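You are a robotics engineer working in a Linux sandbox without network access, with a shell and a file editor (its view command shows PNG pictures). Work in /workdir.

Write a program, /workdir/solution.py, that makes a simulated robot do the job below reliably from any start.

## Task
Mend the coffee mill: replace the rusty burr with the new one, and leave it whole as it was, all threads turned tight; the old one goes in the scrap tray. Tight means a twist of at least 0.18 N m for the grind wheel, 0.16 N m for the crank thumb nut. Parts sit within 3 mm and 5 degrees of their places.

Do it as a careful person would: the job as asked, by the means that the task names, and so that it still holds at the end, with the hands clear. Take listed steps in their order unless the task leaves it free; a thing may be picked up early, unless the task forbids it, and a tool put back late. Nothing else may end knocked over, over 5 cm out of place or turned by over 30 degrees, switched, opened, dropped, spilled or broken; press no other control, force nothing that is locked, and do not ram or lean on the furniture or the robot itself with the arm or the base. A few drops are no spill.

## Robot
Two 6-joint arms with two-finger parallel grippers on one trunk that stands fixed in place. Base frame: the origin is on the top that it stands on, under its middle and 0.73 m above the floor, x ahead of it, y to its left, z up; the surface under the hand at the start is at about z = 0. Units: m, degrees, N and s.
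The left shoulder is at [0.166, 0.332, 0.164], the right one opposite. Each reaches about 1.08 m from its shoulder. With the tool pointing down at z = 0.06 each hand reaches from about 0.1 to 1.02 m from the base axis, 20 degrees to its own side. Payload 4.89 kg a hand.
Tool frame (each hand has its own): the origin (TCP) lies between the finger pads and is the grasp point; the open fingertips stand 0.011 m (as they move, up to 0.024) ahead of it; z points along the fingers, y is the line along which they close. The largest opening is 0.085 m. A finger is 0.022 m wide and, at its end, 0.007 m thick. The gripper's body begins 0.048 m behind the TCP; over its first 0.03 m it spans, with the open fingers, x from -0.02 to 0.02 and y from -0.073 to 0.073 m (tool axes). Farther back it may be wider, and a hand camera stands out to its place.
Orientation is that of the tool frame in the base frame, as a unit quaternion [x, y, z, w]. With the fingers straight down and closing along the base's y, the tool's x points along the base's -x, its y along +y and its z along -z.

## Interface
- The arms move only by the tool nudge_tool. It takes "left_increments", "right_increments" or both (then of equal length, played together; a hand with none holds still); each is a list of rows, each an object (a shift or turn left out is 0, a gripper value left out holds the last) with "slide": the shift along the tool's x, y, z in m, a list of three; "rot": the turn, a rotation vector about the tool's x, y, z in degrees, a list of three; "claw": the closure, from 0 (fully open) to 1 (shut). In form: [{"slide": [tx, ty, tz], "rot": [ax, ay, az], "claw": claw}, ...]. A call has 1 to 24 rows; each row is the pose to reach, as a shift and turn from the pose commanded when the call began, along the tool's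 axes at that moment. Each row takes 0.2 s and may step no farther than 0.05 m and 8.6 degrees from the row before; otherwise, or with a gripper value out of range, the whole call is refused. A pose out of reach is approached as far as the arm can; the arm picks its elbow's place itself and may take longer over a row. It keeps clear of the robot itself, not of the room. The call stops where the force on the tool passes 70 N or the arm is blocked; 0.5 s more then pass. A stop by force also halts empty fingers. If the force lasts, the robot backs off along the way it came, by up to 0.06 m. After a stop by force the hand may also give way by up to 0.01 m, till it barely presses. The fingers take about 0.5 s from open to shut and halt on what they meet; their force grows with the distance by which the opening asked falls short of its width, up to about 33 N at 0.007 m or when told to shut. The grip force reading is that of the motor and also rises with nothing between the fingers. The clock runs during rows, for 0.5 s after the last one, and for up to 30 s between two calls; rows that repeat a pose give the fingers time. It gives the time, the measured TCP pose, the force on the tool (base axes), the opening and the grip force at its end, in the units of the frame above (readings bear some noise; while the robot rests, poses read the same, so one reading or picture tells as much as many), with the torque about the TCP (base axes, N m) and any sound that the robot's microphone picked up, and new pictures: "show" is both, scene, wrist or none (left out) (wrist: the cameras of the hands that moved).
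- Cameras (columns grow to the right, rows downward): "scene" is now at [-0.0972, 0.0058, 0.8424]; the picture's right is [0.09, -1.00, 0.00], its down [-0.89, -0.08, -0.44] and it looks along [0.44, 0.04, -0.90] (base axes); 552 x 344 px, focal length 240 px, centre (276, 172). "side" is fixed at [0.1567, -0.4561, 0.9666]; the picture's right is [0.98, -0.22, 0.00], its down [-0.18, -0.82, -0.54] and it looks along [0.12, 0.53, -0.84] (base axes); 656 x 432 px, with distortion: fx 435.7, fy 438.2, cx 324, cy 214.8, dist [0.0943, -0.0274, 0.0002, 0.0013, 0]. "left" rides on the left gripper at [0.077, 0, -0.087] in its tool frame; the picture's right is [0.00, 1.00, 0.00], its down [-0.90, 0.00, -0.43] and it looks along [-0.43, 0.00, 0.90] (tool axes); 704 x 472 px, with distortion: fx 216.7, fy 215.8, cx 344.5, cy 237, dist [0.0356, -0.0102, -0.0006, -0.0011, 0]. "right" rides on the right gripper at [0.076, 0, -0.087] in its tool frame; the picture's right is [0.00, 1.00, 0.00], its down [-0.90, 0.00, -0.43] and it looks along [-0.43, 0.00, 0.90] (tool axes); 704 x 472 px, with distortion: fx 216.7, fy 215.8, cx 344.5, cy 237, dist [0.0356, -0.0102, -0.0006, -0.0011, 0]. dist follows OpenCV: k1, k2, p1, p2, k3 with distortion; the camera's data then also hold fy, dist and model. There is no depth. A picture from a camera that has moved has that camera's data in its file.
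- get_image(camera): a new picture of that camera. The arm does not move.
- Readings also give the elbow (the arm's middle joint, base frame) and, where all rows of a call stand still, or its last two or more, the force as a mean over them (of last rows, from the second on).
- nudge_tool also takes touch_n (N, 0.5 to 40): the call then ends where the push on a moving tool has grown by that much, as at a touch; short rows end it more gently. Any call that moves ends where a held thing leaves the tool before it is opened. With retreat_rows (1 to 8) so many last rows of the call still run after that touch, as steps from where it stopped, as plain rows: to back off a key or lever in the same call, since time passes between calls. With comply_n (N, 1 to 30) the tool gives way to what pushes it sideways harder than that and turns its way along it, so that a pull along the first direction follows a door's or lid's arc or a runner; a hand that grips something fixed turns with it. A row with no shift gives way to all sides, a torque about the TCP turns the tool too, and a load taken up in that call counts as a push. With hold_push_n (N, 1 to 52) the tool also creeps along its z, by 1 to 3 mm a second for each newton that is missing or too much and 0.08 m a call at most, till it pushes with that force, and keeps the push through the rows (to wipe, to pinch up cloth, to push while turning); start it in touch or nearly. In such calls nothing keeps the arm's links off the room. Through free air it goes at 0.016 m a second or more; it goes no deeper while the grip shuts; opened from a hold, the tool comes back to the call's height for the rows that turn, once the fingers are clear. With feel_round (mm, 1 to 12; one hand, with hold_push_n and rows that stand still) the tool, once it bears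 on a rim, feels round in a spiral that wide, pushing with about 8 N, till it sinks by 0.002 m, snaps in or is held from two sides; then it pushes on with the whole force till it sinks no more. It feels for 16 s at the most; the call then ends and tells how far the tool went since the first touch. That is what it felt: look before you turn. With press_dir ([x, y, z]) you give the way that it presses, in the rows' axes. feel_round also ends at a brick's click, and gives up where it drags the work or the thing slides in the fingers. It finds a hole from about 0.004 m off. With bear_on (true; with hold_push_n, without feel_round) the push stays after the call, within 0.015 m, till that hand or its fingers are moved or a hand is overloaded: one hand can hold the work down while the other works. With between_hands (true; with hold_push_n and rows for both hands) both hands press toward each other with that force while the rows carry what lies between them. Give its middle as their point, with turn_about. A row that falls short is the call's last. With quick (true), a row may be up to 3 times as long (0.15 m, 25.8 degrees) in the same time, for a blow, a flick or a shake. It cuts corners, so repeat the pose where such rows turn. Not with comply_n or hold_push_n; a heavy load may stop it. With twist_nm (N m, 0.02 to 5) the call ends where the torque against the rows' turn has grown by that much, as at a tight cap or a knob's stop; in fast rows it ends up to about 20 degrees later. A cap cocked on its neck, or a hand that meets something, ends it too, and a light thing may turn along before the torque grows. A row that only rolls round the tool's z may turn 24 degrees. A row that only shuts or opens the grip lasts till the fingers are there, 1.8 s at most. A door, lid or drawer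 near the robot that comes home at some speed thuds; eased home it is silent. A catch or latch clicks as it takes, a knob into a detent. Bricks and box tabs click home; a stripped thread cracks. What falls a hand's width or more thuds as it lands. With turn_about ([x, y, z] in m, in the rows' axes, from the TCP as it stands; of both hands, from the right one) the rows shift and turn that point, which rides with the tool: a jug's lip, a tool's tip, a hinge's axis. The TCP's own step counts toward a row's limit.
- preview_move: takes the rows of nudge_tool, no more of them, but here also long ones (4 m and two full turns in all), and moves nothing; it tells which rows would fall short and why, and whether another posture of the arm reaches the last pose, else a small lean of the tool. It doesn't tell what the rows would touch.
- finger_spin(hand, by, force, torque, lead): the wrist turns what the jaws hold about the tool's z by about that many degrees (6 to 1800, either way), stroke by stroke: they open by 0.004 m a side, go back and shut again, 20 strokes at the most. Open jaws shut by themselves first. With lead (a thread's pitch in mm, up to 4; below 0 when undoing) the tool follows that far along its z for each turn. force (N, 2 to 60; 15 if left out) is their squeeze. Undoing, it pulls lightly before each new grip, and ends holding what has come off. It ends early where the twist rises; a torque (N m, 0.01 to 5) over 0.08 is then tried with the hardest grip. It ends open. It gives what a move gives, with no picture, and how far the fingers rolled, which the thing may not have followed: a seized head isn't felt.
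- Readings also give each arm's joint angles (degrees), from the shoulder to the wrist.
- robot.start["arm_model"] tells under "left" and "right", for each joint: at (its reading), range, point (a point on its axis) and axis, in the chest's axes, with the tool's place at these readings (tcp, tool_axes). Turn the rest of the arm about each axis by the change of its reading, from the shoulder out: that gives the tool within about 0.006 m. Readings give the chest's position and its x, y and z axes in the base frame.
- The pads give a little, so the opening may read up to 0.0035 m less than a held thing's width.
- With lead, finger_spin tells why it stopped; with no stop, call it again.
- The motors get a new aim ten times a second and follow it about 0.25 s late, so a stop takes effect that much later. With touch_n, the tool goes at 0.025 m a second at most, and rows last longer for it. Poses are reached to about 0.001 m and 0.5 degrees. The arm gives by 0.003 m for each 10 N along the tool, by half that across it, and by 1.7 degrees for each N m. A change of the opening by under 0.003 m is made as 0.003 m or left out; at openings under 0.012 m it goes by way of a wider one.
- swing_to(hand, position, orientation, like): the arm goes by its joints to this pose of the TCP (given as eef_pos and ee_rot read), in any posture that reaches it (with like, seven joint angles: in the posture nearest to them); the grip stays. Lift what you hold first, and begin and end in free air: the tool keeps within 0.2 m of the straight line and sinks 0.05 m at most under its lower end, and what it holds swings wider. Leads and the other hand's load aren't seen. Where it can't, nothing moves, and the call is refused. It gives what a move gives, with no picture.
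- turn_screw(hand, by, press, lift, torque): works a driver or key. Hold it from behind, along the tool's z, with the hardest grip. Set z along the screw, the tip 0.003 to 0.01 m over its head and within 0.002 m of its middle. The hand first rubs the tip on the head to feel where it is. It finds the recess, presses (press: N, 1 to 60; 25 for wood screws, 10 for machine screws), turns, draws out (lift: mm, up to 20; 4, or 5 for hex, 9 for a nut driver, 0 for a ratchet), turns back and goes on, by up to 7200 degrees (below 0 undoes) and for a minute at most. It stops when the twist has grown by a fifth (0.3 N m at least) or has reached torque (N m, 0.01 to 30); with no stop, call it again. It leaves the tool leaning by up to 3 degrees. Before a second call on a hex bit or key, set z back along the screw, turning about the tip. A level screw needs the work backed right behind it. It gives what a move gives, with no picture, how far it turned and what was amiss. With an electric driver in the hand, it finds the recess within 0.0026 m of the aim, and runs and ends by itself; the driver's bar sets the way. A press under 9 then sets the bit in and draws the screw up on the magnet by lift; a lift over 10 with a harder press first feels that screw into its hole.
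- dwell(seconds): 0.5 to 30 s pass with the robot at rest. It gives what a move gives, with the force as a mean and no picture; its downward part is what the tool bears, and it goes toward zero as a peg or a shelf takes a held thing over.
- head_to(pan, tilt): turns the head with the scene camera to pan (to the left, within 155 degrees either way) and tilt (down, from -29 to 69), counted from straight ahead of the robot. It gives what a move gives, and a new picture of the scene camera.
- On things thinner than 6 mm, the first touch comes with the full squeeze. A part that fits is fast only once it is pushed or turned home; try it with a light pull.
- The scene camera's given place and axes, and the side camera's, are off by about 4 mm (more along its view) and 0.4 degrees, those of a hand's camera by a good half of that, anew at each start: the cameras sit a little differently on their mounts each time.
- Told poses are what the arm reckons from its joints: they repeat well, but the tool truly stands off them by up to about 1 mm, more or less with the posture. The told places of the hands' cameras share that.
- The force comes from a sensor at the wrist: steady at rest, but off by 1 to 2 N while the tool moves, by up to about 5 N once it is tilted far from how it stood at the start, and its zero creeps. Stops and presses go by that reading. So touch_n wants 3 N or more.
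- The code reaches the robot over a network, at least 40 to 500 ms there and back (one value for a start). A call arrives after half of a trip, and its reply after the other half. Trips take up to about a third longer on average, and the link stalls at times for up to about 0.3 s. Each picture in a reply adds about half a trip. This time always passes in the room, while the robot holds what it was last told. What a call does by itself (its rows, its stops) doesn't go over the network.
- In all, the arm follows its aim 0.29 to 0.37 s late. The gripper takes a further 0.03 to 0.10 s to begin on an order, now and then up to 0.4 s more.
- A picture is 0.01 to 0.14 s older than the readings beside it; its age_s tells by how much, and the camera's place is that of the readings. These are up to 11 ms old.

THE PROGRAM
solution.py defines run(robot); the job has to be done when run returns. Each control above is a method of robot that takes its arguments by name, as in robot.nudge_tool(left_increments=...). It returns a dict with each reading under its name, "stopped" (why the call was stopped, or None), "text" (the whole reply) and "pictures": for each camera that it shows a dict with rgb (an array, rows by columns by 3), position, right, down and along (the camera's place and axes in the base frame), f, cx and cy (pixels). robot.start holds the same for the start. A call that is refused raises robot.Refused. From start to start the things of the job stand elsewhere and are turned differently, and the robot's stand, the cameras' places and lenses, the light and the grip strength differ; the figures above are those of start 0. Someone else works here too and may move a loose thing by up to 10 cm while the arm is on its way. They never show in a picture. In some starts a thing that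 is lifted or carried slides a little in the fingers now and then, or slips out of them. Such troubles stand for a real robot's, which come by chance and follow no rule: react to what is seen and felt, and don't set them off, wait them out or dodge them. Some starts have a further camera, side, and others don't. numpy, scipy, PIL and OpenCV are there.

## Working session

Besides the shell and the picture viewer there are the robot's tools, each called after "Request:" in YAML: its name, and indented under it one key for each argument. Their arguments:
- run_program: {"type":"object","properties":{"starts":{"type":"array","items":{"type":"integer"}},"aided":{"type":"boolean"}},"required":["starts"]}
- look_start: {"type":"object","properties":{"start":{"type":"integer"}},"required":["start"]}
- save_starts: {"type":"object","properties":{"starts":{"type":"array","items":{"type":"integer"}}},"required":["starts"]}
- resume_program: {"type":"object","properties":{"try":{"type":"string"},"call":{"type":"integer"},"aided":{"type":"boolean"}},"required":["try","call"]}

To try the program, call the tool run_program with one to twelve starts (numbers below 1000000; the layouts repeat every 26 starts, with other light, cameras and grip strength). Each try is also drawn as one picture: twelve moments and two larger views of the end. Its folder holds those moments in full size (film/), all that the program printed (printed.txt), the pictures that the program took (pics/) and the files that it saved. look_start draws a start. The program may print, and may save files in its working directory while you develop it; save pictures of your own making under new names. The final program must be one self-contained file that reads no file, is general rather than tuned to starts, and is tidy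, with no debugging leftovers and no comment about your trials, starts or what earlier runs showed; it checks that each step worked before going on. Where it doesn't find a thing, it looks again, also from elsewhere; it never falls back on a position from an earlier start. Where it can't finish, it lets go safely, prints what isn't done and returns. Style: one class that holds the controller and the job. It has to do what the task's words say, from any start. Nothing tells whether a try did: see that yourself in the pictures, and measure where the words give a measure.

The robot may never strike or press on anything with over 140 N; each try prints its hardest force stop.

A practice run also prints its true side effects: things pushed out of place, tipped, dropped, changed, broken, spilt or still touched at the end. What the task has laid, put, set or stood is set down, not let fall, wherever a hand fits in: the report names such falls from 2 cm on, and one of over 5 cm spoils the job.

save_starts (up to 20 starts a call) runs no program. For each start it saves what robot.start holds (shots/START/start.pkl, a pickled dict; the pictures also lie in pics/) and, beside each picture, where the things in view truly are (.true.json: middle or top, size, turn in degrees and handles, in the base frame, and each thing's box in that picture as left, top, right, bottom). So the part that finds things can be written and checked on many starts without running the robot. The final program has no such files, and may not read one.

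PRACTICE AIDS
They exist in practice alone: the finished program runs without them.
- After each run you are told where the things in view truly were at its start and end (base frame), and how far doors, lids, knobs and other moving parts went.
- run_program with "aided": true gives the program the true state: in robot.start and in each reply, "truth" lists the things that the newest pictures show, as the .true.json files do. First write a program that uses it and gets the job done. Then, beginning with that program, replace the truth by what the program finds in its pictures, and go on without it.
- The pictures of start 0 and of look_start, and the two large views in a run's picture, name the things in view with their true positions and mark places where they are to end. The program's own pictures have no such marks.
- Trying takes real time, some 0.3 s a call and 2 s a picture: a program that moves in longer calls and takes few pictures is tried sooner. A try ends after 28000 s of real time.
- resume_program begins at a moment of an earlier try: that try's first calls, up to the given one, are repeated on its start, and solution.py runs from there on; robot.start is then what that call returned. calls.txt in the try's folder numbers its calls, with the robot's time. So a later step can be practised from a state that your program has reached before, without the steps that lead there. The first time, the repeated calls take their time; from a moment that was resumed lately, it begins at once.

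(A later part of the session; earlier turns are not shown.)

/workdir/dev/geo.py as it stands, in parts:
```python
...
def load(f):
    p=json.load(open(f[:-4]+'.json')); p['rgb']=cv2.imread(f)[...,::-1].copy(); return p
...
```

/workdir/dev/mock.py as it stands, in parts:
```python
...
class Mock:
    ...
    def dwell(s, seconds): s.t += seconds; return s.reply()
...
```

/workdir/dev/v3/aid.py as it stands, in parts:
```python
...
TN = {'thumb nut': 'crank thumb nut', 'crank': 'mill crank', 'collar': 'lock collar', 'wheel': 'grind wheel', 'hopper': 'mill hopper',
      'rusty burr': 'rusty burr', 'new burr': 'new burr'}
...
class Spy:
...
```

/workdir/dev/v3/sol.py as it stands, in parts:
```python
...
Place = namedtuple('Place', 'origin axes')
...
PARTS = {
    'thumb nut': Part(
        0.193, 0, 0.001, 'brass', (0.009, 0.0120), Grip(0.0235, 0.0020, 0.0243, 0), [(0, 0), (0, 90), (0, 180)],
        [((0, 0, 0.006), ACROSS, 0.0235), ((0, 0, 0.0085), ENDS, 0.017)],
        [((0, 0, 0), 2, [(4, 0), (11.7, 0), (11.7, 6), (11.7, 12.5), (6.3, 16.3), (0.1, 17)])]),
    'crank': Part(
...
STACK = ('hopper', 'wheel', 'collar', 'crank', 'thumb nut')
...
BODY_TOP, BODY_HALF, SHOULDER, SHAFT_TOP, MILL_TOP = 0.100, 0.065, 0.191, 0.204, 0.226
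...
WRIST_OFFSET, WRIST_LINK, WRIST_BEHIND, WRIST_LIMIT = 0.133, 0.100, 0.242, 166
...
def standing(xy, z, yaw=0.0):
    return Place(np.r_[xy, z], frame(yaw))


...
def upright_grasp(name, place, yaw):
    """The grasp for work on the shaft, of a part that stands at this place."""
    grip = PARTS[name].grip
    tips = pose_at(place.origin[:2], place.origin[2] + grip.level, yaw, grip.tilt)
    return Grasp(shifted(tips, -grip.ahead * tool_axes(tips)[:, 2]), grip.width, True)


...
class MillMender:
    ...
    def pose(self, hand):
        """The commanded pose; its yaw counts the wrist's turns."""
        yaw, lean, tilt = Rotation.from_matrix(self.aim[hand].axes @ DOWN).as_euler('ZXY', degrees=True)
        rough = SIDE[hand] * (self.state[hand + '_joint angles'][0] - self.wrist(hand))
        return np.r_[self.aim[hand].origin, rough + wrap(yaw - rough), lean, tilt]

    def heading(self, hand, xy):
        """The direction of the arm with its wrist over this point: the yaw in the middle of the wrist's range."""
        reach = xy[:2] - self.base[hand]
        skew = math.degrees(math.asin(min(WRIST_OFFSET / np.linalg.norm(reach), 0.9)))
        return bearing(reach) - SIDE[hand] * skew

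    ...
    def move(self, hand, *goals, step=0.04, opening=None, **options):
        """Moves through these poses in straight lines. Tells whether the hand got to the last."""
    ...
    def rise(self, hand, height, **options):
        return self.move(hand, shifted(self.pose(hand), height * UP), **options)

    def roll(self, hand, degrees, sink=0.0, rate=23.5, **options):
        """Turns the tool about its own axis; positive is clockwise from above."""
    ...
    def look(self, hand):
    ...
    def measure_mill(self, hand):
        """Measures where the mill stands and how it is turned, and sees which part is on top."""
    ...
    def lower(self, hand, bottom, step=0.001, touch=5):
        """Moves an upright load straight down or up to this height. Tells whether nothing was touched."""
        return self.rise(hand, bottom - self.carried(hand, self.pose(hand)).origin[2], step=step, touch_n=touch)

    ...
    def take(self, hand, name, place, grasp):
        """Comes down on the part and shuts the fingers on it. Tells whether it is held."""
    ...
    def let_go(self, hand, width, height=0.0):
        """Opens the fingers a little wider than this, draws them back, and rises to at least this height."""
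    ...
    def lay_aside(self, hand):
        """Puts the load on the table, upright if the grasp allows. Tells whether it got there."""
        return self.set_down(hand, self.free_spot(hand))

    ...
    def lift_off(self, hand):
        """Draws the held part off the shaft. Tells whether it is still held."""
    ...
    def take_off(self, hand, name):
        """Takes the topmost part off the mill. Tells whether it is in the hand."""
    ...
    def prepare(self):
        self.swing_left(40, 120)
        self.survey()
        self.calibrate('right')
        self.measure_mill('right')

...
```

Request:
run_program:
  starts: [133,134,135,136,137,139,140,141]
  aided: true

```text
start 133: the program ran to its end; ended at 1136 s after 558 calls; force stops 0; side effects: none; picture: runs/028_start133/film.png
truly, at the start (base frame, m): coffee mill body middle [0.196, -0.099, 0.102], turned -76.0 degrees; new burr middle [0.226, -0.408, 0.02], turned -91.0 degrees; mill hopper middle [0.196, -0.099, 0.133], turned -76.0 degrees; mill crank middle [0.208, -0.147, 0.203], turned -76.0 degrees; grind wheel middle [0.196, -0.099, 0.168], turned -76.0 degrees; crank thumb nut middle [0.196, -0.099, 0.201], turned -76.0 degrees; rusty burr middle [0.196, -0.099, 0.119], turned -76.0 degrees; cmill scrap top [0.239, 0.301, 0.004], turned -71.0 degrees; coffee mill leaflet middle [0.639, -0.028, 0.133], turned -90.0 degrees
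truly, at the end (base frame, m): coffee mill body middle [0.208, -0.099, 0.102], turned -83.0 degrees; new burr middle [0.208, -0.099, 0.119], turned -39.0 degrees; mill hopper middle [0.208, -0.098, 0.133], turned -83.0 degrees; lock collar middle [0.208, -0.099, 0.176], turned 97.0 degrees; mill crank middle [0.211, -0.148, 0.203], turned -86.0 degrees; grind wheel middle [0.208, -0.099, 0.167], turned 172.0 degrees; crank thumb nut middle [0.208, -0.099, 0.201], turned 169.0 degrees; rusty burr middle [0.248, 0.297, 0.02], turned -175.0 degrees; cmill scrap top [0.239, 0.301, 0.004], turned -71.0 degrees; coffee mill drawer middle [0.187, -0.101, 0.028], slid to 0.0 (shut 0.0, open 0.06)
truly, parts that move: coffee mill drawer slides from 0 (shut) to 60 (open) mm: 0 at the start, 0 to 0 on the way, 0 at the end
! 160 hopper travel<set_down<lay_aside heard: thud | stopped in row 16 (right hand): the held thing left the tool; the commanded pose is now the measured one
160 LOST hopper at [ 0.441 -0.371  0.3  ] in ['set_down', 'lay_aside']
384 SLID collar hover inhand [ 0.7 -0.4 24.3] (was [ 0.3 -0.1 21.5]) tilt 0 dyaw -3
463 SLID thumb nut hover inhand [ 0.2  0.2 21. ] (was [ 0.9 -0.  16.9]) tilt 0 dyaw 1
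481 slide_on False calls 18 bottom 0.0028
The mill is mended and the rusty burr is in the scrap tray.

start 134: the program ran to its end; ended at 1006 s after 572 calls; force stops 0; side effects: none; picture: runs/028_start134/film.png
truly, at the start (base frame, m): coffee mill body middle [0.368, -0.18, 0.102], turned -93.0 degrees; new burr middle [0.259, -0.331, 0.02], turned -107.0 degrees; mill hopper middle [0.368, -0.18, 0.133], turned -93.0 degrees; lock collar middle [0.368, -0.18, 0.176], turned -93.0 degrees; mill crank middle [0.366, -0.23, 0.203], turned -93.0 degrees; grind wheel middle [0.368, -0.18, 0.168], turned -93.0 degrees; crank thumb nut middle [0.368, -0.18, 0.201], turned -93.0 degrees; rusty burr middle [0.368, -0.18, 0.119], turned -93.0 degrees; cmill scrap top [0.274, 0.375, 0.004], turned -60.0 degrees; coffee mill leaflet middle [0.62, 0.079, 0.133], turned -100.0 degrees
truly, at the end (base frame, m): coffee mill body middle [0.373, -0.18, 0.102], turned -94.0 degrees; new burr middle [0.373, -0.18, 0.119], turned -95.0 degrees; mill hopper middle [0.374, -0.181, 0.133], turned -94.0 degrees; lock collar middle [0.373, -0.18, 0.176], turned -95.0 degrees; mill crank middle [0.368, -0.229, 0.203], turned -96.0 degrees; grind wheel middle [0.373, -0.18, 0.167], turned 174.0 degrees; crank thumb nut middle [0.373, -0.18, 0.201], turned 28.0 degrees; rusty burr middle [0.285, 0.373, 0.02], turned -142.0 degrees; cmill scrap top [0.274, 0.375, 0.004], turned -60.0 degrees; coffee mill drawer middle [0.353, -0.179, 0.028], slid to 0.0 (shut 0.0, open 0.06); coffee mill leaflet middle [0.62, 0.079, 0.133], turned -100.0 degrees; blue parts tray middle [0.26, -0.331, 0.006], turned -107.0 degrees
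truly, parts that move: coffee mill drawer slides from 0 (shut) to 60 (open) mm: 0 at the start, 0 to 0 on the way, 0 at the end
! 404 crank travel<fit<install stopped in row 4 (right hand): the held thing left the tool; the commanded pose is now the measured one
404 LOST crank at [ 0.486 -0.426  0.165] in ['fit', 'install']
429 found crank at [ 0.458 -0.404] err [ 0.6 -0.4] yaw 0.0 floor 0.000/-0.008 tilt 75/75 calls 21
434 pinch crank [ 412 -392   33  -92    0   -5] w26 -> True
436 set_down crank [ 414 -501   60   15    0   65] tilt 5
! 440 crank travel<set_down<lay_aside heard: thud | stopped in row 4 (right hand): the held thing left the tool; the commanded pose is now the measured one
440 LOST crank at [ 0.414 -0.502  0.086] in ['set_down', 'lay_aside']
443 MOVED mill crank [0.457, -0.404, 0.013] 178.0 -> [0.39, -0.437, 0.013] -55.0 tilt 75
461 found crank at [ 0.39  -0.437] err [-0.4  0.4] yaw 0.0 floor 0.000/-0.008 tilt 75/75 calls 21
466 pinch crank [ 404 -483   33   33    0  -15] w26 -> True
468 set_down crank [ 414 -501   60   15    0   60] tilt 0
478 MOVED mill crank [0.39, -0.437, 0.013] -55.0 -> [0.388, -0.46, 0.023] -78.0 tilt 0
The mill is mended and the rusty burr is in the scrap tray.

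start 135: the program ran to its end; ended at 855 s after 465 calls; force stops 0; side effects: none; picture: runs/028_start135/film.png
truly, at the start (base frame, m): coffee mill body middle [0.277, -0.079, 0.102], turned -72.0 degrees; new burr middle [0.243, -0.288, 0.02], turned -68.0 degrees; mill hopper middle [0.277, -0.079, 0.133], turned -72.0 degrees; lock collar middle [0.277, -0.08, 0.176], turned -72.0 degrees; mill crank middle [0.293, -0.126, 0.203], turned -72.0 degrees; grind wheel middle [0.277, -0.079, 0.168], turned -72.0 degrees; crank thumb nut middle [0.277, -0.079, 0.201], turned -72.0 degrees; rusty burr middle [0.277, -0.079, 0.119], turned -72.0 degrees; cmill scrap top [0.24, 0.424, 0.004], turned -103.0 degrees; coffee mill leaflet middle [0.618, 0.053, 0.133], turned -87.0 degrees
truly, at the end (base frame, m): coffee mill body middle [0.276, -0.078, 0.102], turned -72.0 degrees; new burr middle [0.275, -0.077, 0.119], turned -51.0 degrees; mill hopper middle [0.276, -0.077, 0.133], turned -72.0 degrees; lock collar middle [0.276, -0.078, 0.176], turned 16.0 degrees; mill crank middle [0.289, -0.125, 0.203], turned -75.0 degrees; grind wheel middle [0.276, -0.078, 0.167], turned -152.0 degrees; crank thumb nut middle [0.276, -0.078, 0.201], turned 58.0 degrees; rusty burr middle [0.248, 0.424, 0.02], turned -128.0 degrees; cmill scrap top [0.24, 0.424, 0.004], turned -103.0 degrees; coffee mill drawer middle [0.256, -0.084, 0.028], slid to 0.0 (shut 0.0, open 0.06); coffee mill leaflet middle [0.618, 0.053, 0.133], turned -87.0 degrees; blue parts tray middle [0.243, -0.288, 0.006], turned -68.0 degrees
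truly, parts that move: coffee mill drawer slides from 0 (shut) to 60 (open) mm: 0 at the start, 0 to 0 on the way, 0 at the end
The mill is mended and the rusty burr is in the scrap tray.

start 136: the program ran to its end; ended at 946 s after 474 calls; force stops 0; side effects: none; picture: runs/028_start136/film.png
truly, at the start (base frame, m): coffee mill body middle [0.329, -0.139, 0.102], turned -67.0 degrees; new burr middle [0.257, -0.342, 0.02], turned -74.0 degrees; mill hopper middle [0.329, -0.139, 0.133], turned -67.0 degrees; lock collar middle [0.329, -0.139, 0.176], turned -67.0 degrees; mill crank middle [0.349, -0.185, 0.203], turned -67.0 degrees; grind wheel middle [0.329, -0.139, 0.168], turned -67.0 degrees; crank thumb nut middle [0.329, -0.139, 0.201], turned -67.0 degrees; rusty burr middle [0.329, -0.139, 0.119], turned -67.0 degrees; cmill scrap top [0.224, 0.386, 0.004], turned -114.0 degrees; coffee mill leaflet middle [0.626, 0.046, 0.133], turned -93.0 degrees
truly, at the end (base frame, m): coffee mill body middle [0.339, -0.137, 0.102], turned -62.0 degrees; new burr middle [0.339, -0.137, 0.119], turned -55.0 degrees; mill hopper middle [0.34, -0.137, 0.133], turned -58.0 degrees; lock collar middle [0.339, -0.137, 0.176], turned 26.0 degrees; mill crank middle [0.36, -0.182, 0.203], turned -65.0 degrees; grind wheel middle [0.339, -0.137, 0.167], turned -160.0 degrees; crank thumb nut middle [0.339, -0.137, 0.201], turned -172.0 degrees; rusty burr middle [0.233, 0.386, 0.02], turned -119.0 degrees; cmill scrap top [0.224, 0.386, 0.004], turned -114.0 degrees; coffee mill drawer middle [0.321, -0.147, 0.028], slid to 0.0 (shut 0.0, open 0.06); coffee mill leaflet middle [0.626, 0.046, 0.133], turned -93.0 degrees;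 blue parts tray middle [0.257, -0.342, 0.006], turned -74.0 degrees
truly, parts that move: coffee mill drawer slides from 0 (shut) to 60 (open) mm: 0 at the start, 0 to 0 on the way, 0 at the end
30 mill err [ 2.3 -0.6] yaw -0.2 top thumb nut / thumb nut
105 mill err [ 2.  -0.3] yaw 0.0 top wheel / wheel
264 SLID hopper hover inhand [ 3.6 -0.1 42.4] (was [ 2.7  0.1 40.8]) tilt 0 dyaw 3
367 mill err [ 2.1 -0.1] yaw 0.0 top collar / collar
473 mill err [ 2.3 -0.7] yaw -0.5 top thumb nut / thumb nut
The mill is mended and the rusty burr is in the scrap tray.

start 137: the program ran to its end; ended at 1053 s after 481 calls; force stops 0; side effects: none; picture: runs/028_start137/film.png
truly, at the start (base frame, m): coffee mill body middle [0.23, -0.083, 0.102], turned -144.0 degrees; new burr middle [0.239, -0.302, 0.02], turned -114.0 degrees; mill hopper middle [0.23, -0.083, 0.133], turned -144.0 degrees; lock collar middle [0.23, -0.084, 0.176], turned -144.0 degrees; mill crank middle [0.19, -0.112, 0.203], turned -144.0 degrees; grind wheel middle [0.23, -0.083, 0.168], turned -144.0 degrees; crank thumb nut middle [0.23, -0.083, 0.201], turned -144.0 degrees; rusty burr middle [0.23, -0.083, 0.119], turned -144.0 degrees; cmill scrap top [0.283, 0.352, 0.004], turned -89.0 degrees; coffee mill leaflet middle [0.648, 0.066, 0.133], turned -88.0 degrees
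truly, at the end (base frame, m): coffee mill body middle [0.231, -0.089, 0.102], turned -145.0 degrees; new burr middle [0.232, -0.089, 0.119], turned -83.0 degrees; mill hopper middle [0.231, -0.088, 0.133], turned -145.0 degrees; lock collar middle [0.232, -0.089, 0.176], turned -57.0 degrees; mill crank middle [0.189, -0.115, 0.203], turned -149.0 degrees; grind wheel middle [0.231, -0.089, 0.167], turned 143.0 degrees; crank thumb nut middle [0.231, -0.089, 0.201], turned 80.0 degrees; rusty burr middle [0.292, 0.345, 0.02], turned 135.0 degrees; cmill scrap top [0.283, 0.352, 0.004], turned -89.0 degrees; coffee mill drawer middle [0.22, -0.072, 0.028], slid to 0.0 (shut 0.0, open 0.06); blue parts tray middle [0.239, -0.302, 0.006], turned -114.0 degrees
truly, parts that move: coffee mill drawer slides from 0 (shut) to 60 (open) mm: 0 at the start, 0 to 0 on the way, 0 at the end
The mill is mended and the rusty burr is in the scrap tray.

start 139: the program ran to its end; ended at 332 s after 141 calls; force stops 0; side effects: none; picture: runs/028_start139/film.png
truly, at the start (base frame, m): coffee mill body middle [0.33, -0.157, 0.102], turned -69.0 degrees; new burr middle [0.254, -0.362, 0.02], turned -126.0 degrees; mill hopper middle [0.33, -0.157, 0.133], turned -69.0 degrees; lock collar middle [0.33, -0.157, 0.176], turned -69.0 degrees; mill crank middle [0.348, -0.203, 0.203], turned -69.0 degrees; grind wheel middle [0.33, -0.157, 0.168], turned -69.0 degrees; crank thumb nut middle [0.33, -0.157, 0.201], turned -69.0 degrees; rusty burr middle [0.33, -0.157, 0.119], turned -69.0 degrees; cmill scrap top [0.244, 0.354, 0.004], turned -61.0 degrees; coffee mill leaflet middle [0.621, 0.022, 0.133], turned -97.0 degrees
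truly, at the end (base frame, m): coffee mill body middle [0.333, -0.158, 0.102], turned -154.0 degrees; new burr middle [0.254, -0.362, 0.02], turned -126.0 degrees; mill hopper middle [0.333, -0.158, 0.133], turned -154.0 degrees; lock collar middle [0.333, -0.158, 0.177], turned -153.0 degrees; mill crank middle [0.287, -0.181, 0.2], turned -154.0 degrees; grind wheel middle [0.333, -0.158, 0.168], turned -153.0 degrees; crank thumb nut middle [0.27, 0.01, 0.009], turned 86.0 degrees; rusty burr middle [0.333, -0.159, 0.119], turned -154.0 degrees; cmill scrap top [0.244, 0.354, 0.004], turned -61.0 degrees; coffee mill drawer middle [0.324, -0.14, 0.028], slid to 0.0 (shut 0.0, open 0.06); coffee mill leaflet middle [0.621, 0.022, 0.133], turned -97.0 degrees; blue parts tray middle [0.254, -0.362, 0.006], turned -126.0 degrees
truly, parts that move: coffee mill drawer slides from 0 (shut) to 60 (open) mm: 0 at the start, 0 to 0 on the way, 0 at the end
! 65 thumb nut travel<set_down<lay_aside stopped in row 1 (right hand): the held thing left the tool; the commanded pose is now the measured one
65 LOST thumb nut at [ 0.331 -0.158  0.26 ] in ['set_down', 'lay_aside']
99 MOVED mill crank [0.35, -0.205, 0.2] -68.0 -> [0.287, -0.181, 0.2] -154.0 tilt 4
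110 mill err [ 0.8 -1.2] yaw 90.0 top crank / crank
114 no grip on crank
116 mill err [ 0.9 -1.1] yaw 90.0 top crank / crank
120 no grip on crank
122 mill err [ 0.7 -1. ] yaw 90.0 top crank / crank
126 no grip on crank
128 mill err [ 0.7 -1.1] yaw 90.0 top crank / crank
132 no grip on crank
134 mill err [ 1.  -1.2] yaw 90.0 top crank / crank
138 no grip on crank
140 mill err [ 1.1 -1.6] yaw 90.0 top crank / crank
Stopped because the crank does not come off. Not done: take the crank off; take the collar off; take the wheel off; take the hopper off; put the rusty burr in the scrap tray; measure the bare mill; put the new burr on; put the hopper on; put the wheel on; put the collar on; put the crank on; put the thumb nut on.

start 140: the program ran to its end; ended at 1047 s after 562 calls; force stops 0; side effects: none; picture: runs/028_start140/film.png
truly, at the start (base frame, m): coffee mill body middle [0.278, -0.17, 0.102], turned -25.0 degrees; new burr middle [0.265, -0.416, 0.02], turned -104.0 degrees; mill hopper middle [0.278, -0.17, 0.133], turned -25.0 degrees; lock collar middle [0.278, -0.17, 0.176], turned -22.0 degrees; mill crank middle [0.324, -0.189, 0.203], turned -22.0 degrees; grind wheel middle [0.278, -0.17, 0.167], turned -30.0 degrees; crank thumb nut middle [0.278, -0.17, 0.201], turned -27.0 degrees; rusty burr middle [0.278, -0.17, 0.119], turned -24.0 degrees; cmill scrap top [0.207, 0.271, 0.004], turned -99.0 degrees; coffee mill leaflet middle [0.616, 0.033, 0.133], turned -98.0 degrees
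truly, at the end (base frame, m): coffee mill body middle [0.282, -0.172, 0.102], turned -118.0 degrees; new burr middle [0.282, -0.172, 0.119], turned -73.0 degrees; mill hopper middle [0.282, -0.172, 0.133], turned -120.0 degrees; lock collar middle [0.282, -0.172, 0.176], turned 60.0 degrees; mill crank middle [0.325, -0.197, 0.203], turned -31.0 degrees; grind wheel middle [0.282, -0.172, 0.167], turned -126.0 degrees; crank thumb nut middle [0.282, -0.172, 0.201], turned -146.0 degrees; rusty burr middle [0.214, 0.264, 0.02], turned 149.0 degrees; cmill scrap top [0.207, 0.271, 0.004], turned -99.0 degrees; coffee mill drawer middle [0.264, -0.162, 0.028], slid to 0.0 (shut 0.0, open 0.06); coffee mill leaflet middle [0.616, 0.033, 0.133], turned -98.0 degrees; blue parts tray middle [0.265, -0.416, 0.006], turned -104.0 degrees
truly, parts that move: coffee mill drawer slides from 0 (shut) to 60 (open) mm: 0 at the start, 0 to 0 on the way, 0 at the end
! 138 wheel lower<lift_off<take_off stopped in row 9 (right hand): the held thing left the tool; the commanded pose is now the measured one
138 LOST wheel at [ 0.278 -0.17   0.238] in ['lift_off', 'take_off']
186 mill err [ 0.7 -0.1] yaw 90.0 top hopper / hopper
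202 mill err [ 1.  -0.3] yaw 89.8 top rusty burr / rusty burr
222 mill err [ 0.1 -0.9] yaw 90.0 top rusty burr / rusty burr
254 mill err [ 0.6 -0.4] yaw 90.0 top None / None
274 SLID new burr hover inhand [-7.3  0.2 32.8] (was [-4.2 -0.1 27.8]) tilt 0 dyaw -3
301 slide_on False calls 27 bottom 0.0034
! 307 new burr travel<set_down<lay_aside heard: thud | stopped in row 9 (right hand): the held thing left the tool; the commanded pose is now the measured one
307 LOST new burr at [0.248 0.03  0.28 ] in ['set_down', 'lay_aside']
309 mill err [1.2 0.3] yaw 90.2 top None / None
341 mill err [1.3 0. ] yaw 90.2 top new burr / new burr
373 mill err [1.8 0.7] yaw 90.2 top hopper / hopper
436 mill err [1.5 0.5] yaw 89.8 top wheel / wheel
464 mill err [1.5 0.8] yaw 89.8 top collar / collar
473 found crank at [ 0.45  -0.342] err [ 2.2 -0.4] yaw -0.5 floor 0.000/0.000 tilt 0/0 calls 9
496 mill err [1. 1.] yaw 90.2 top crank / crank
561 mill err [1.4 0.8] yaw 90.0 top thumb nut / thumb nut
The mill is mended and the rusty burr is in the scrap tray.

start 141: the program ran to its end; ended at 909 s after 480 calls; force stops 0; side effects: none; picture: runs/028_start141/film.png
truly, at the start (base frame, m): coffee mill body middle [0.187, -0.087, 0.102], turned -79.0 degrees; new burr middle [0.226, -0.39, 0.02], turned -59.0 degrees; mill hopper middle [0.187, -0.087, 0.133], turned -79.0 degrees; lock collar middle [0.187, -0.087, 0.176], turned -79.0 degrees; mill crank middle [0.197, -0.135, 0.203], turned -79.0 degrees; grind wheel middle [0.187, -0.087, 0.168], turned -79.0 degrees; crank thumb nut middle [0.187, -0.087, 0.201], turned -79.0 degrees; rusty burr middle [0.187, -0.087, 0.119], turned -79.0 degrees; cmill scrap top [0.266, 0.286, 0.004], turned -86.0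 degrees; coffee mill leaflet middle [0.631, -0.07, 0.133], turned -98.0 degrees
truly, at the end (base frame, m): coffee mill body middle [0.194, -0.087, 0.102], turned -83.0 degrees; new burr middle [0.194, -0.087, 0.119], turned -5.0 degrees; mill hopper middle [0.194, -0.087, 0.133], turned -83.0 degrees; lock collar middle [0.194, -0.087, 0.176], turned 95.0 degrees; mill crank middle [0.198, -0.136, 0.203], turned -85.0 degrees; grind wheel middle [0.194, -0.087, 0.167], turned 36.0 degrees; crank thumb nut middle [0.194, -0.087, 0.201], turned 51.0 degrees; rusty burr middle [0.273, 0.28, 0.02], turned -179.0 degrees; cmill scrap top [0.266, 0.286, 0.004], turned -86.0 degrees; coffee mill drawer middle [0.173, -0.09, 0.028], slid to 0.0 (shut 0.0, open 0.06); scrap tray middle [0.266, 0.286, 0.015], turned -86.0 degrees
truly, parts that move: coffee mill drawer slides from 0 (shut) to 60 (open) mm: 0 at the start, 0 to 0 on the way, 0 at the end
The mill is mended and the rusty burr is in the scrap tray.
```

```bash
cd /workdir; cut -c1-200 runs/028_start139/calls.log | awk '$1>=56 && $1<=112 || ($1=="#" && f) {print; f=1} $1!="#" && $1>112 {f=0}'; echo; cut -c1-200 runs/028_start140/calls.log | awk '$1>=134 && $1<=186 || ($1=="#" && f) {print; f=1} $1!="#" && $1>186 {f=0}'
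```

```text
56 t126 thumb nut roll<unscrew<take_off r [0.3318 -0.1575 0.2245] F[-0.2 0.7 -0.2] M[-0.03 -0.02 -0.03] w23.1 j 23 -17 -166 
57 t127 thumb nut jaws<unscrew<take_off r [0.3318 -0.1574 0.2245] F[-0.3 0.2 -0.3] M[-0.03 -0.03 -0.01] w35.3 j 23 -17 -166 
58 t131 thumb nut roll<unscrew<take_off r [0.332 -0.1575 0.2243] F[-0.1 -0.1 -0.2] M[0 -0.02 0.01] w35.3 j 23 -17 166 
59 t132 thumb nut jaws<unscrew<take_off r [0.3318 -0.1572 0.2244] F[-1.1 1.5 0.1] M[0.02 0.02 0.02] w23.5 j 23 -17 166 
60 t136 thumb nut roll<unscrew<take_off r [0.3316 -0.1577 0.2253] F[-0.1 -0.1 0] M[0.01 0 0] w23.5 j 23 -17 -166 
61 t138 thumb nut unscrew<take_off<remove r [0.3313 -0.1578 0.2314] F[0 -0.2 -1] M[0 0.04 -0.01] w23.5 j 23 -17 -166 
#  thumb nut gripped inhand [-0.4  0.1 17.4] (was [-0.4  0.1 17.4]) tilt 0 dyaw 0
63 t140 thumb nut lower<lift_off<take_off r [0.3316 -0.1577 0.2381] F[0.1 0 -0.9] M[0 0 0] w23.5 j 23 -18 -166 
# set_down thumb nut [270  10  46  48   0   0] tilt 0
65 t144 thumb nut travel<set_down<lay_aside r [0.3313 -0.1578 0.2597] F[0.1 0.1 -0.7] M[-0.01 0.03 -0.02] w0.0 j 23 -18 -166 stopped in row 1 (right hand): the held thing left the tool; the commanded 
# LOST thumb nut at [ 0.331 -0.158  0.26 ] in ['set_down', 'lay_aside']
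66 t149 thumb nut travel<view_mill<measure_mill r [0.3871 -0.1041 0.2596] F[-0.1 -0.1 -0.2] M[-0.01 -0.02 -0.02] w59.6 j 27 -6 -17 
# mill err [ 1.5 -1. ] yaw -0.2 top thumb nut / thumb nut
68 t154 thumb nut travel<take<take_off r [0.3414 -0.1497 0.244] F[0.5 0.4 -0.2] M[-0.06 0.1 0] w38.4 j 24 -16 136 
69 t156 thumb nut travel<take<take_off r [0.3324 -0.1579 0.2411] F[0.8 0.5 0] M[-0.08 0.12 -0.02] w38.4 j 23 -18 166 
70 t158 thumb nut take<take_off<remove r [0.3323 -0.1575 0.2199] F[-0.2 0.1 0.8] M[-0.03 -0.02 0.01] w38.4 j 23 -17 166 
71 t160 thumb nut jaws<take<take_off r [0.332 -0.1571 0.2194] F[-0.2 3.5 0.8] M[0.04 0.02 0.01] w23.9 j 23 -17 166 
#  thumb nut gripped inhand [-1.4  0.1 12.4] (was [-1.4  0.1 12.4]) tilt 0 dyaw 0
73 t164 thumb nut roll<unscrew<take_off r [0.3327 -0.1583 0.2189] F[-0.3 0.1 -0.2] M[0.05 -0.01 -0.34] w22.9 j 23 -17 -166 
74 t166 thumb nut jaws<unscrew<take_off r [0.333 -0.1581 0.2198] F[-0.1 0 -0.3] M[-0.01 -0.02 -0.01] w35.9 j 23 -17 -166 
75 t170 thumb nut roll<unscrew<take_off r [0.3332 -0.1583 0.2202] F[0.2 0.2 -0.5] M[-0.04 0.04 -0.01] w35.9 j 23 -17 166 
76 t171 thumb nut jaws<unscrew<take_off r [0.3329 -0.1577 0.22] F[0 0.3 -0.4] M[0.02 0 0] w22.9 j 23 -17 166 
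77 t175 thumb nut roll<unscrew<take_off r [0.333 -0.1565 0.2217] F[1.6 4.3 0] M[0.11 -0.03 -0.01] w22.9 j 23 -17 -166 
78 t177 thumb nut jaws<unscrew<take_off r [0.3326 -0.1561 0.2217] F[0.4 0 0.1] M[0 0.03 -0.01] w35.9 j 23 -17 -166 
79 t181 thumb nut roll<unscrew<take_off r [0.3331 -0.1582 0.2208] F[-0.2 0.1 0.3] M[-0.02 -0.02 0.01] w35.9 j 23 -17 166 
80 t182 thumb nut jaws<unscrew<take_off r [0.3329 -0.1578 0.2207] F[-0.8 2.1 -0.2] M[0.05 0.05 0.01] w23.1 j 23 -17 166 
81 t187 thumb nut roll<unscrew<take_off r [0.3323 -0.1587 0.2216] F[-2.6 -2.7 -0.7] M[-0.09 0.09 -0.03] w23.1 j 23 -17 -166 
82 t189 thumb nut jaws<unscrew<take_off r [0.3326 -0.1589 0.2215] F[-0.1 0 -0.3] M[-0.02 -0.02 -0.01] w35.9 j 23 -17 -166 
83 t193 thumb nut roll<unscrew<take_off r [0.3326 -0.1581 0.222] F[-0.3 0 -0.1] M[-0.01 -0.02 -0.02] w35.9 j 23 -17 166 
84 t194 thumb nut jaws<unscrew<take_off r [0.3328 -0.1586 0.222] F[0.9 -2.1 -0.6] M[-0.1 -0.07 0] w23.9 j 23 -17 166 
85 t198 thumb nut roll<unscrew<take_off r [0.3331 -0.158 0.2225] F[-0.1 0 -0.1] M[-0.03 -0.01 0] w23.9 j 23 -17 -166 
86 t199 thumb nut jaws<unscrew<take_off r [0.3332 -0.1583 0.2233] F[0 -0.1 0] M[0 -0.01 -0.01] w35.9 j 23 -17 -166 
87 t203 thumb nut roll<unscrew<take_off r [0.3323 -0.1584 0.2231] F[0 -0.2 -0.4] M[0.05 0.02 0] w35.9 j 23 -17 166 
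88 t205 thumb nut jaws<unscrew<take_off r [0.3324 -0.1586 0.2231] F[0.8 -0.8 -0.1] M[0 0.03 -0.01] w23.9 j 23 -17 166 
89 t209 thumb nut roll<unscrew<take_off r [0.3329 -0.1583 0.2241] F[0.2 -0.6 -0.4] M[0.03 0.09 0.01] w23.9 j 23 -17 -166 
90 t210 thumb nut jaws<unscrew<take_off r [0.3329 -0.1583 0.2237] F[0.4 -0.1 -0.4] M[0.01 0.07 0] w35.9 j 23 -17 -166 
91 t214 thumb nut roll<unscrew<take_off r [0.333 -0.1584 0.2236] F[0.3 0 -0.4] M[-0.03 0.04 0] w35.9 j 23 -17 166 
92 t216 thumb nut jaws<unscrew<take_off r [0.3328 -0.1582 0.2233] F[0.1 -0.1 -0.4] M[-0.01 0.02 0] w23.5 j 23 -17 166 
93 t220 thumb nut roll<unscrew<take_off r [0.3327 -0.1583 0.2246] F[-0.1 0 0.2] M[-0.03 0.02 -0.01] w23.5 j 23 -17 -166 
94 t221 thumb nut jaws<unscrew<take_off r [0.3328 -0.1583 0.2245] F[0.1 0.2 0.3] M[-0.03 0.03 -0.01] w35.7 j 23 -17 -166 
95 t225 thumb nut roll<unscrew<take_off r [0.3329 -0.1585 0.2249] F[0 -0.2 -0.3] M[0.03 -0.01 0] w35.7 j 23 -17 166 
96 t226 thumb nut jaws<unscrew<take_off r [0.3329 -0.1584 0.225] F[-0.3 -0.2 -0.1] M[0.02 -0.01 0.01] w22.9 j 23 -17 166 
97 t230 thumb nut roll<unscrew<take_off r [0.3328 -0.1582 0.2253] F[0.1 -0.3 -0.3] M[0.04 0.02 0] w22.9 j 23 -17 -166 
98 t232 thumb nut unscrew<take_off<remove r [0.3327 -0.1583 0.2313] F[0.1 -0.1 -1.2] M[0 0.03 -0.03] w22.9 j 23 -17 -166 
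# MOVED mill crank [0.35, -0.205, 0.2] -68.0 -> [0.287, -0.181, 0.2] -154.0 tilt 4
#  thumb nut gripped inhand [ 0.4 -0.3 17.3] (was [ 0.4 -0.3 17.3]) tilt 0 dyaw 0
100 t234 thumb nut lower<lift_off<take_off r [0.3327 -0.1581 0.2382] F[0.1 -0.4 -1.3] M[0.07 0.02 -0.01] w22.9 j 23 -17 -166 
# set_down thumb nut [270  10  46  48   0   0] tilt 0
102 t237 thumb nut travel<set_down<lay_aside r [0.3326 -0.1582 0.2602] F[0 0.1 -1.3] M[-0.02 0 -0.01] w22.9 j 23 -18 -166 
103 t242 thumb nut travel<set_down<lay_aside r [0.2698 0.0103 0.2596] F[0.1 -0.4 -0.6] M[0.04 0.02 -0.01] w22.9 j 48 -3 -0 
104 t245 thumb nut travel<set_down<lay_aside r [0.2699 0.01 0.0457] F[0.1 -0.1 -0.2] M[-0.02 0 -0.01] w22.9 j 48 13 -0 
105 t248 thumb nut set_down<lay_aside<remove r [0.2697 0.0099 0.026] F[0 -0.3 0.6] M[0.01 0.02 -0.02] w22.9 j 48 16 -0 stopped in row 12 (right hand): the force on the tool changed by as much as was a
106 t250 thumb nut jaws<let_go<set_down r [0.2697 0.0099 0.0259] F[0 -0.4 0.7] M[0.04 0 -0.01] w37.2 j 48 16 -0 
107 t251 thumb nut let_go<set_down<lay_aside r [0.2696 0.0099 0.0561] F[0.1 -0.4 -0.7] M[0.04 0.02 -0.03] w37.2 j 48 12 -0 
108 t252 thumb nut travel<view_mill<measure_mill r [0.2701 0.0098 0.0801] F[0.1 -0.3 -1.1] M[0.01 0.02 -0.03] w37.2 j 48 9 -0 
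109 t255 thumb nut travel<view_mill<measure_mill r [0.3883 -0.1051 0.2598] F[-0.1 0.1 -0.6] M[-0.04 0 -0.01] w60.1 j 27 -6 -17 
# mill err [ 0.8 -1.2] yaw 90.0 top crank / crank
111 t260 crank travel<take<take_off r [0.3343 -0.1589 0.2405] F[0.2 0.1 0.3] M[-0.03 0.06 -0.02] w35.3 j 23 -18 87 
112 t263 crank take<take_off<remove r [0.3338 -0.1589 0.2118] F[-0.1 -0.9 1.7] M[0.05 0.1 -0.01] w35.3 j 23 -16 87 stopped in row 9 (right hand): the force on the tool changed by as much as was asked;

134 t268 wheel jaws<unscrew<take_off r [0.2783 -0.1705 0.1973] F[0.1 0.1 0.5] M[-0.01 0.02 -0.04] w33.6 j 25 -24 166 
135 t272 wheel roll<unscrew<take_off r [0.2782 -0.1702 0.1982] F[-0.2 0 -0.7] M[0.02 -0.02 -0.02] w33.6 j 25 -24 -166 
136 t274 wheel unscrew<take_off<remove r [0.2782 -0.1703 0.2048] F[-0.1 0 -1.3] M[0.03 -0.03 -0.03] w33.6 j 25 -24 -166 
#  wheel gripped inhand [-0.4  0.6 21.8] (was [-0.4  0.6 21.8]) tilt 0 dyaw 0
138 t276 wheel lower<lift_off<take_off r [0.2779 -0.1705 0.238] F[0 0 -0.2] M[-0.01 0 -0.04] w0.0 j 25 -26 -166 stopped in row 9 (right hand): the held thing left the tool; the commanded pose is now t
# LOST wheel at [ 0.278 -0.17   0.238] in ['lift_off', 'take_off']
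139 t278 wheel jaws<let_go<lift_off r [0.278 -0.1705 0.2379] F[-0.3 -0.1 -0.4] M[-0.01 -0.05 -0.04] w45.2 j 25 -26 -166 
140 t279 wheel let_go<lift_off<take_off r [0.2779 -0.1705 0.2685] F[-0.1 0.2 -0.1] M[-0.01 -0.02 -0.05] w45.2 j 25 -26 -166 
141 t284 wheel travel<view_mill<measure_mill r [0.3292 -0.113 0.2597] F[-0.3 0 -0.2] M[-0.01 -0.06 -0.01] w60.0 j 30 -13 -19 
# mill err [ 1.3 -0.1] yaw 0.0 top wheel / wheel
143 t289 wheel travel<take<take_off r [0.2892 -0.16 0.2436] F[-0.4 0.5 0.5] M[-0.04 -0.04 -0.01] w48.0 j 26 -23 130 
144 t290 wheel travel<take<take_off r [0.2792 -0.171 0.2394] F[0.1 0.4 0.4] M[-0.03 0.05 0] w48.0 j 25 -26 166 
145 t294 wheel take<take_off<remove r [0.2794 -0.1708 0.1886] F[0 0 0.6] M[-0.01 -0.01 0] w48.0 j 25 -24 166 
146 t296 wheel jaws<take<take_off r [0.2792 -0.1705 0.1888] F[-1 -0.4 3.6] M[0.03 0 0] w33.6 j 25 -24 166 
#  wheel gripped inhand [-1.3 -0.3 11.8] (was [-1.3 -0.3 11.8]) tilt 0 dyaw 0
148 t300 wheel roll<unscrew<take_off r [0.2793 -0.171 0.1888] F[-1.3 0.6 -2.4] M[-0.06 -0.12 -0.28] w32.4 j 25 -23 -166 
149 t301 wheel jaws<unscrew<take_off r [0.2791 -0.1709 0.1899] F[0 0 0.4] M[0 0.01 -0.03] w45.2 j 25 -24 -166 
150 t305 wheel roll<unscrew<take_off r [0.2792 -0.1711 0.1895] F[-0.3 -0.2 0] M[0.05 -0.07 0] w45.2 j 25 -24 166 
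151 t306 wheel jaws<unscrew<take_off r [0.2789 -0.1709 0.1897] F[-2.5 0.9 0.8] M[0.04 -0.01 -0.02] w33.2 j 25 -24 166 
152 t310 wheel roll<unscrew<take_off r [0.2797 -0.1709 0.1905] F[0 0 0.4] M[0.01 -0.01 -0.02] w32.0 j 25 -23 -166 
153 t311 wheel jaws<unscrew<take_off r [0.2796 -0.1709 0.1913] F[0.4 0.1 0.3] M[0.01 0.04 -0.05] w45.2 j 25 -24 -166 
154 t315 wheel roll<unscrew<take_off r [0.2797 -0.171 0.191] F[-0.3 0.4 0.6] M[-0.06 -0.05 -0.02] w45.2 j 25 -24 166 
155 t317 wheel jaws<unscrew<take_off r [0.2795 -0.1708 0.191] F[-0.2 0.4 0.4] M[-0.06 -0.06 -0.04] w33.2 j 25 -24 166 
156 t320 wheel roll<unscrew<take_off r [0.2799 -0.1709 0.1922] F[0.2 0.6 -0.5] M[-0.02 -0.05 -0.02] w33.2 j 25 -24 -166 
157 t322 wheel jaws<unscrew<take_off r [0.2799 -0.1709 0.1922] F[0 0 0.3] M[0.01 0 -0.02] w45.2 j 24 -24 -166 
158 t325 wheel roll<unscrew<take_off r [0.2792 -0.1711 0.1921] F[0.1 0.5 0.3] M[-0.05 0.02 -0.02] w45.2 j 25 -24 166 
159 t327 wheel jaws<unscrew<take_off r [0.2792 -0.171 0.192] F[-0.1 0.4 0.3] M[-0.03 -0.02 -0.01] w34.0 j 25 -24 166 
160 t331 wheel roll<unscrew<take_off r [0.2792 -0.1708 0.1941] F[0.2 0 0.3] M[0.02 0 -0.03] w34.0 j 25 -24 -166 
161 t332 wheel jaws<unscrew<take_off r [0.2792 -0.1708 0.1941] F[0.1 0 0.3] M[0.02 0.01 -0.03] w45.6 j 25 -24 -166 
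162 t336 wheel roll<unscrew<take_off r [0.2792 -0.171 0.1937] F[-0.5 -0.4 0.1] M[0.06 -0.09 -0.02] w45.6 j 25 -24 166 
163 t337 wheel jaws<unscrew<take_off r [0.2792 -0.171 0.1937] F[-0.5 -0.1 0.4] M[0.03 -0.08 -0.03] w34.0 j 25 -24 166 
164 t341 wheel roll<unscrew<take_off r [0.2792 -0.1708 0.1951] F[0.1 0 0.2] M[0.02 0.01 -0.05] w34.0 j 25 -24 -166 
165 t342 wheel jaws<unscrew<take_off r [0.2792 -0.1708 0.195] F[-0.1 -0.3 0.3] M[0.06 -0.02 -0.05] w46.0 j 25 -24 -166 
166 t346 wheel roll<unscrew<take_off r [0.2793 -0.171 0.1947] F[-0.1 0 0.4] M[0 -0.02 -0.02] w46.0 j 25 -24 166 
167 t347 wheel jaws<unscrew<take_off r [0.2793 -0.1709 0.1951] F[0.1 0.4 -0.2] M[-0.05 0.02 -0.01] w32.8 j 25 -24 166 
168 t350 wheel roll<unscrew<take_off r [0.279 -0.1705 0.1959] F[0.2 0.5 0.1] M[-0.07 0.01 -0.02] w32.8 j 25 -24 -166 
169 t352 wheel jaws<unscrew<take_off r [0.279 -0.1706 0.197] F[-0.1 0.3 0.1] M[-0.05 -0.02 -0.02] w46.0 j 25 -24 -166 
170 t355 wheel roll<unscrew<take_off r [0.2791 -0.1708 0.1966] F[0 0.3 -0.1] M[-0.03 -0.01 -0.03] w46.0 j 25 -24 166 
171 t357 wheel jaws<unscrew<take_off r [0.2791 -0.1708 0.1965] F[-0.1 0.1 0.1] M[-0.01 -0.01 -0.03] w32.8 j 25 -24 166 
172 t361 wheel roll<unscrew<take_off r [0.2788 -0.1707 0.1974] F[-0.3 0.3 0.1] M[-0.04 -0.05 -0.01] w32.8 j 25 -24 -166 
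173 t362 wheel unscrew<take_off<remove r [0.2792 -0.1707 0.2038] F[-0.3 0.4 -0.5] M[-0.04 -0.04 -0.04] w32.8 j 25 -24 -166 
#  wheel gripped inhand [-0.2  0.2 19.8] (was [-0.2  0.2 19.8]) tilt 0 dyaw 0
175 t365 wheel lower<lift_off<take_off r [0.2793 -0.1709 0.2375] F[-0.1 0.2 -0.6] M[0 -0.04 -0.04] w32.8 j 25 -25 -166 
# set_down wheel [ 440 -450   45  -25    0    0] tilt 0
177 t368 wheel travel<set_down<lay_aside r [0.2795 -0.1709 0.2599] F[0 0.3 -0.9] M[0.01 -0.01 -0.04] w32.8 j 25 -26 -166 
178 t372 wheel travel<set_down<lay_aside r [0.4218 -0.3552 0.2592] F[-0.3 0.5 -0.4] M[-0.08 -0.01 -0.01] w32.8 j -11 -20 -46 
179 t375 wheel travel<set_down<lay_aside r [0.4395 -0.4501 0.2593] F[-0.2 0.6 -0.1] M[-0.09 -0.03 0] w32.8 j -25 -18 -0 
180 t378 wheel travel<set_down<lay_aside r [0.4395 -0.4495 0.0441] F[-0.3 -0.1 -0.2] M[0.02 -0.04 -0.02] w32.8 j -25 1 -0 
181 t381 wheel set_down<lay_aside<remove r [0.4404 -0.4499 0.0244] F[-0.4 0.2 1] M[-0.03 -0.08 -0.03] w32.8 j -25 4 -0 stopped in row 12 (right hand): the force on the tool changed by as much as was a
182 t382 wheel jaws<let_go<set_down r [0.4391 -0.4499 0.0243] F[0.3 0.1 0.9] M[0.02 0.03 -0.02] w46.0 j -25 4 -0 
183 t383 wheel let_go<set_down<lay_aside r [0.4395 -0.4498 0.0547] F[-0.3 0.1 -0.4] M[0.01 -0.06 -0.04] w46.0 j -25 -1 -0 
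184 t384 wheel travel<view_mill<measure_mill r [0.4394 -0.4497 0.0804] F[-0.3 0.4 -0.4] M[-0.05 -0.06 -0.02] w46.0 j -25 -4 -0 
185 t387 wheel travel<view_mill<measure_mill r [0.3305 -0.1122 0.2598] F[-0.2 0.1 0.4] M[-0.02 -0.01 -0.03] w60.0 j 30 -13 -19 
# mill err [ 0.7 -0.1] yaw 90.0 top hopper / hopper
```

```bash
cd /workdir; cat > dev/v3/x1.py <<'EOF'


class X(Watched):
    PROBE = False
    def trial(self, name, k):
        hand = 'right'; part = PARTS[name]; width = self.load[hand].width
        self.lower(hand, SHAFT_TOP + 0.008 + 0.01 * k, step=0.004, touch=20)
        self.let_go(hand, width, 0.26); self.robot.dwell(seconds=1)
        self.measure_mill(hand); t = self.T[TN[name]]
        out = '%s k%d top %s z %s tilt %s' % (name, k, self.top, t['foot_top_z'], t['tilt'])
        if self.top != name: print(out); return False
        place = standing(self.mill, part.seat + 6 * part.pitch * (k % 2))
        yaw = self.heading(hand, self.mill) - WRIST_LIMIT
        ok = self.take(hand, name, place, upright_grasp(name, place, yaw)); out += ' take %s' % ok
        for i in range(11):
            before = self.pose(hand)
            if self.rise(hand, 0.006, step=0.002, touch_n=3): out += ' free@%d' % i; break
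            out += ' F%.1f' % self.state['right_force'][2]
            self.move(hand, before, step=0.002)
            r = self.roll(hand, -30, -0.0002, 6, twist_nm=0.12); out += ' r%d M%.2f' % (r, self.state['right_moment'][2])
        self.look(hand); t = self.T[TN[name]]; print(out, t['foot_top_z'], 'mill', self.T['coffee mill body']['yaw'])
        self.load[hand] = self.load[hand]._replace(place=Place(self.load[hand].place.origin + [0, 0, -6 * part.pitch * (1 - k % 2)], self.load[hand].place.axes))
        return self.lift_off(hand)
    def mend(self):
        self.prepare()
        for name in STACK[:0:-1]:
            ok = self.take_off('right', name)
            if PARTS[name].pitch:
                for k in range(4):
                    if ok: ok = self.trial(name, k)
            if ok: self.lay_aside('right')
            self.measure_mill('right')
def run(robot):
    try:
        X(Spy(robot)).mend()
    except Exception:
        print(traceback.format_exc()[-700:])
EOF
cat dev/v3/sol.py dev/v3/aid.py dev/v3/x1.py > solution.py
```

```text
(no output)
```

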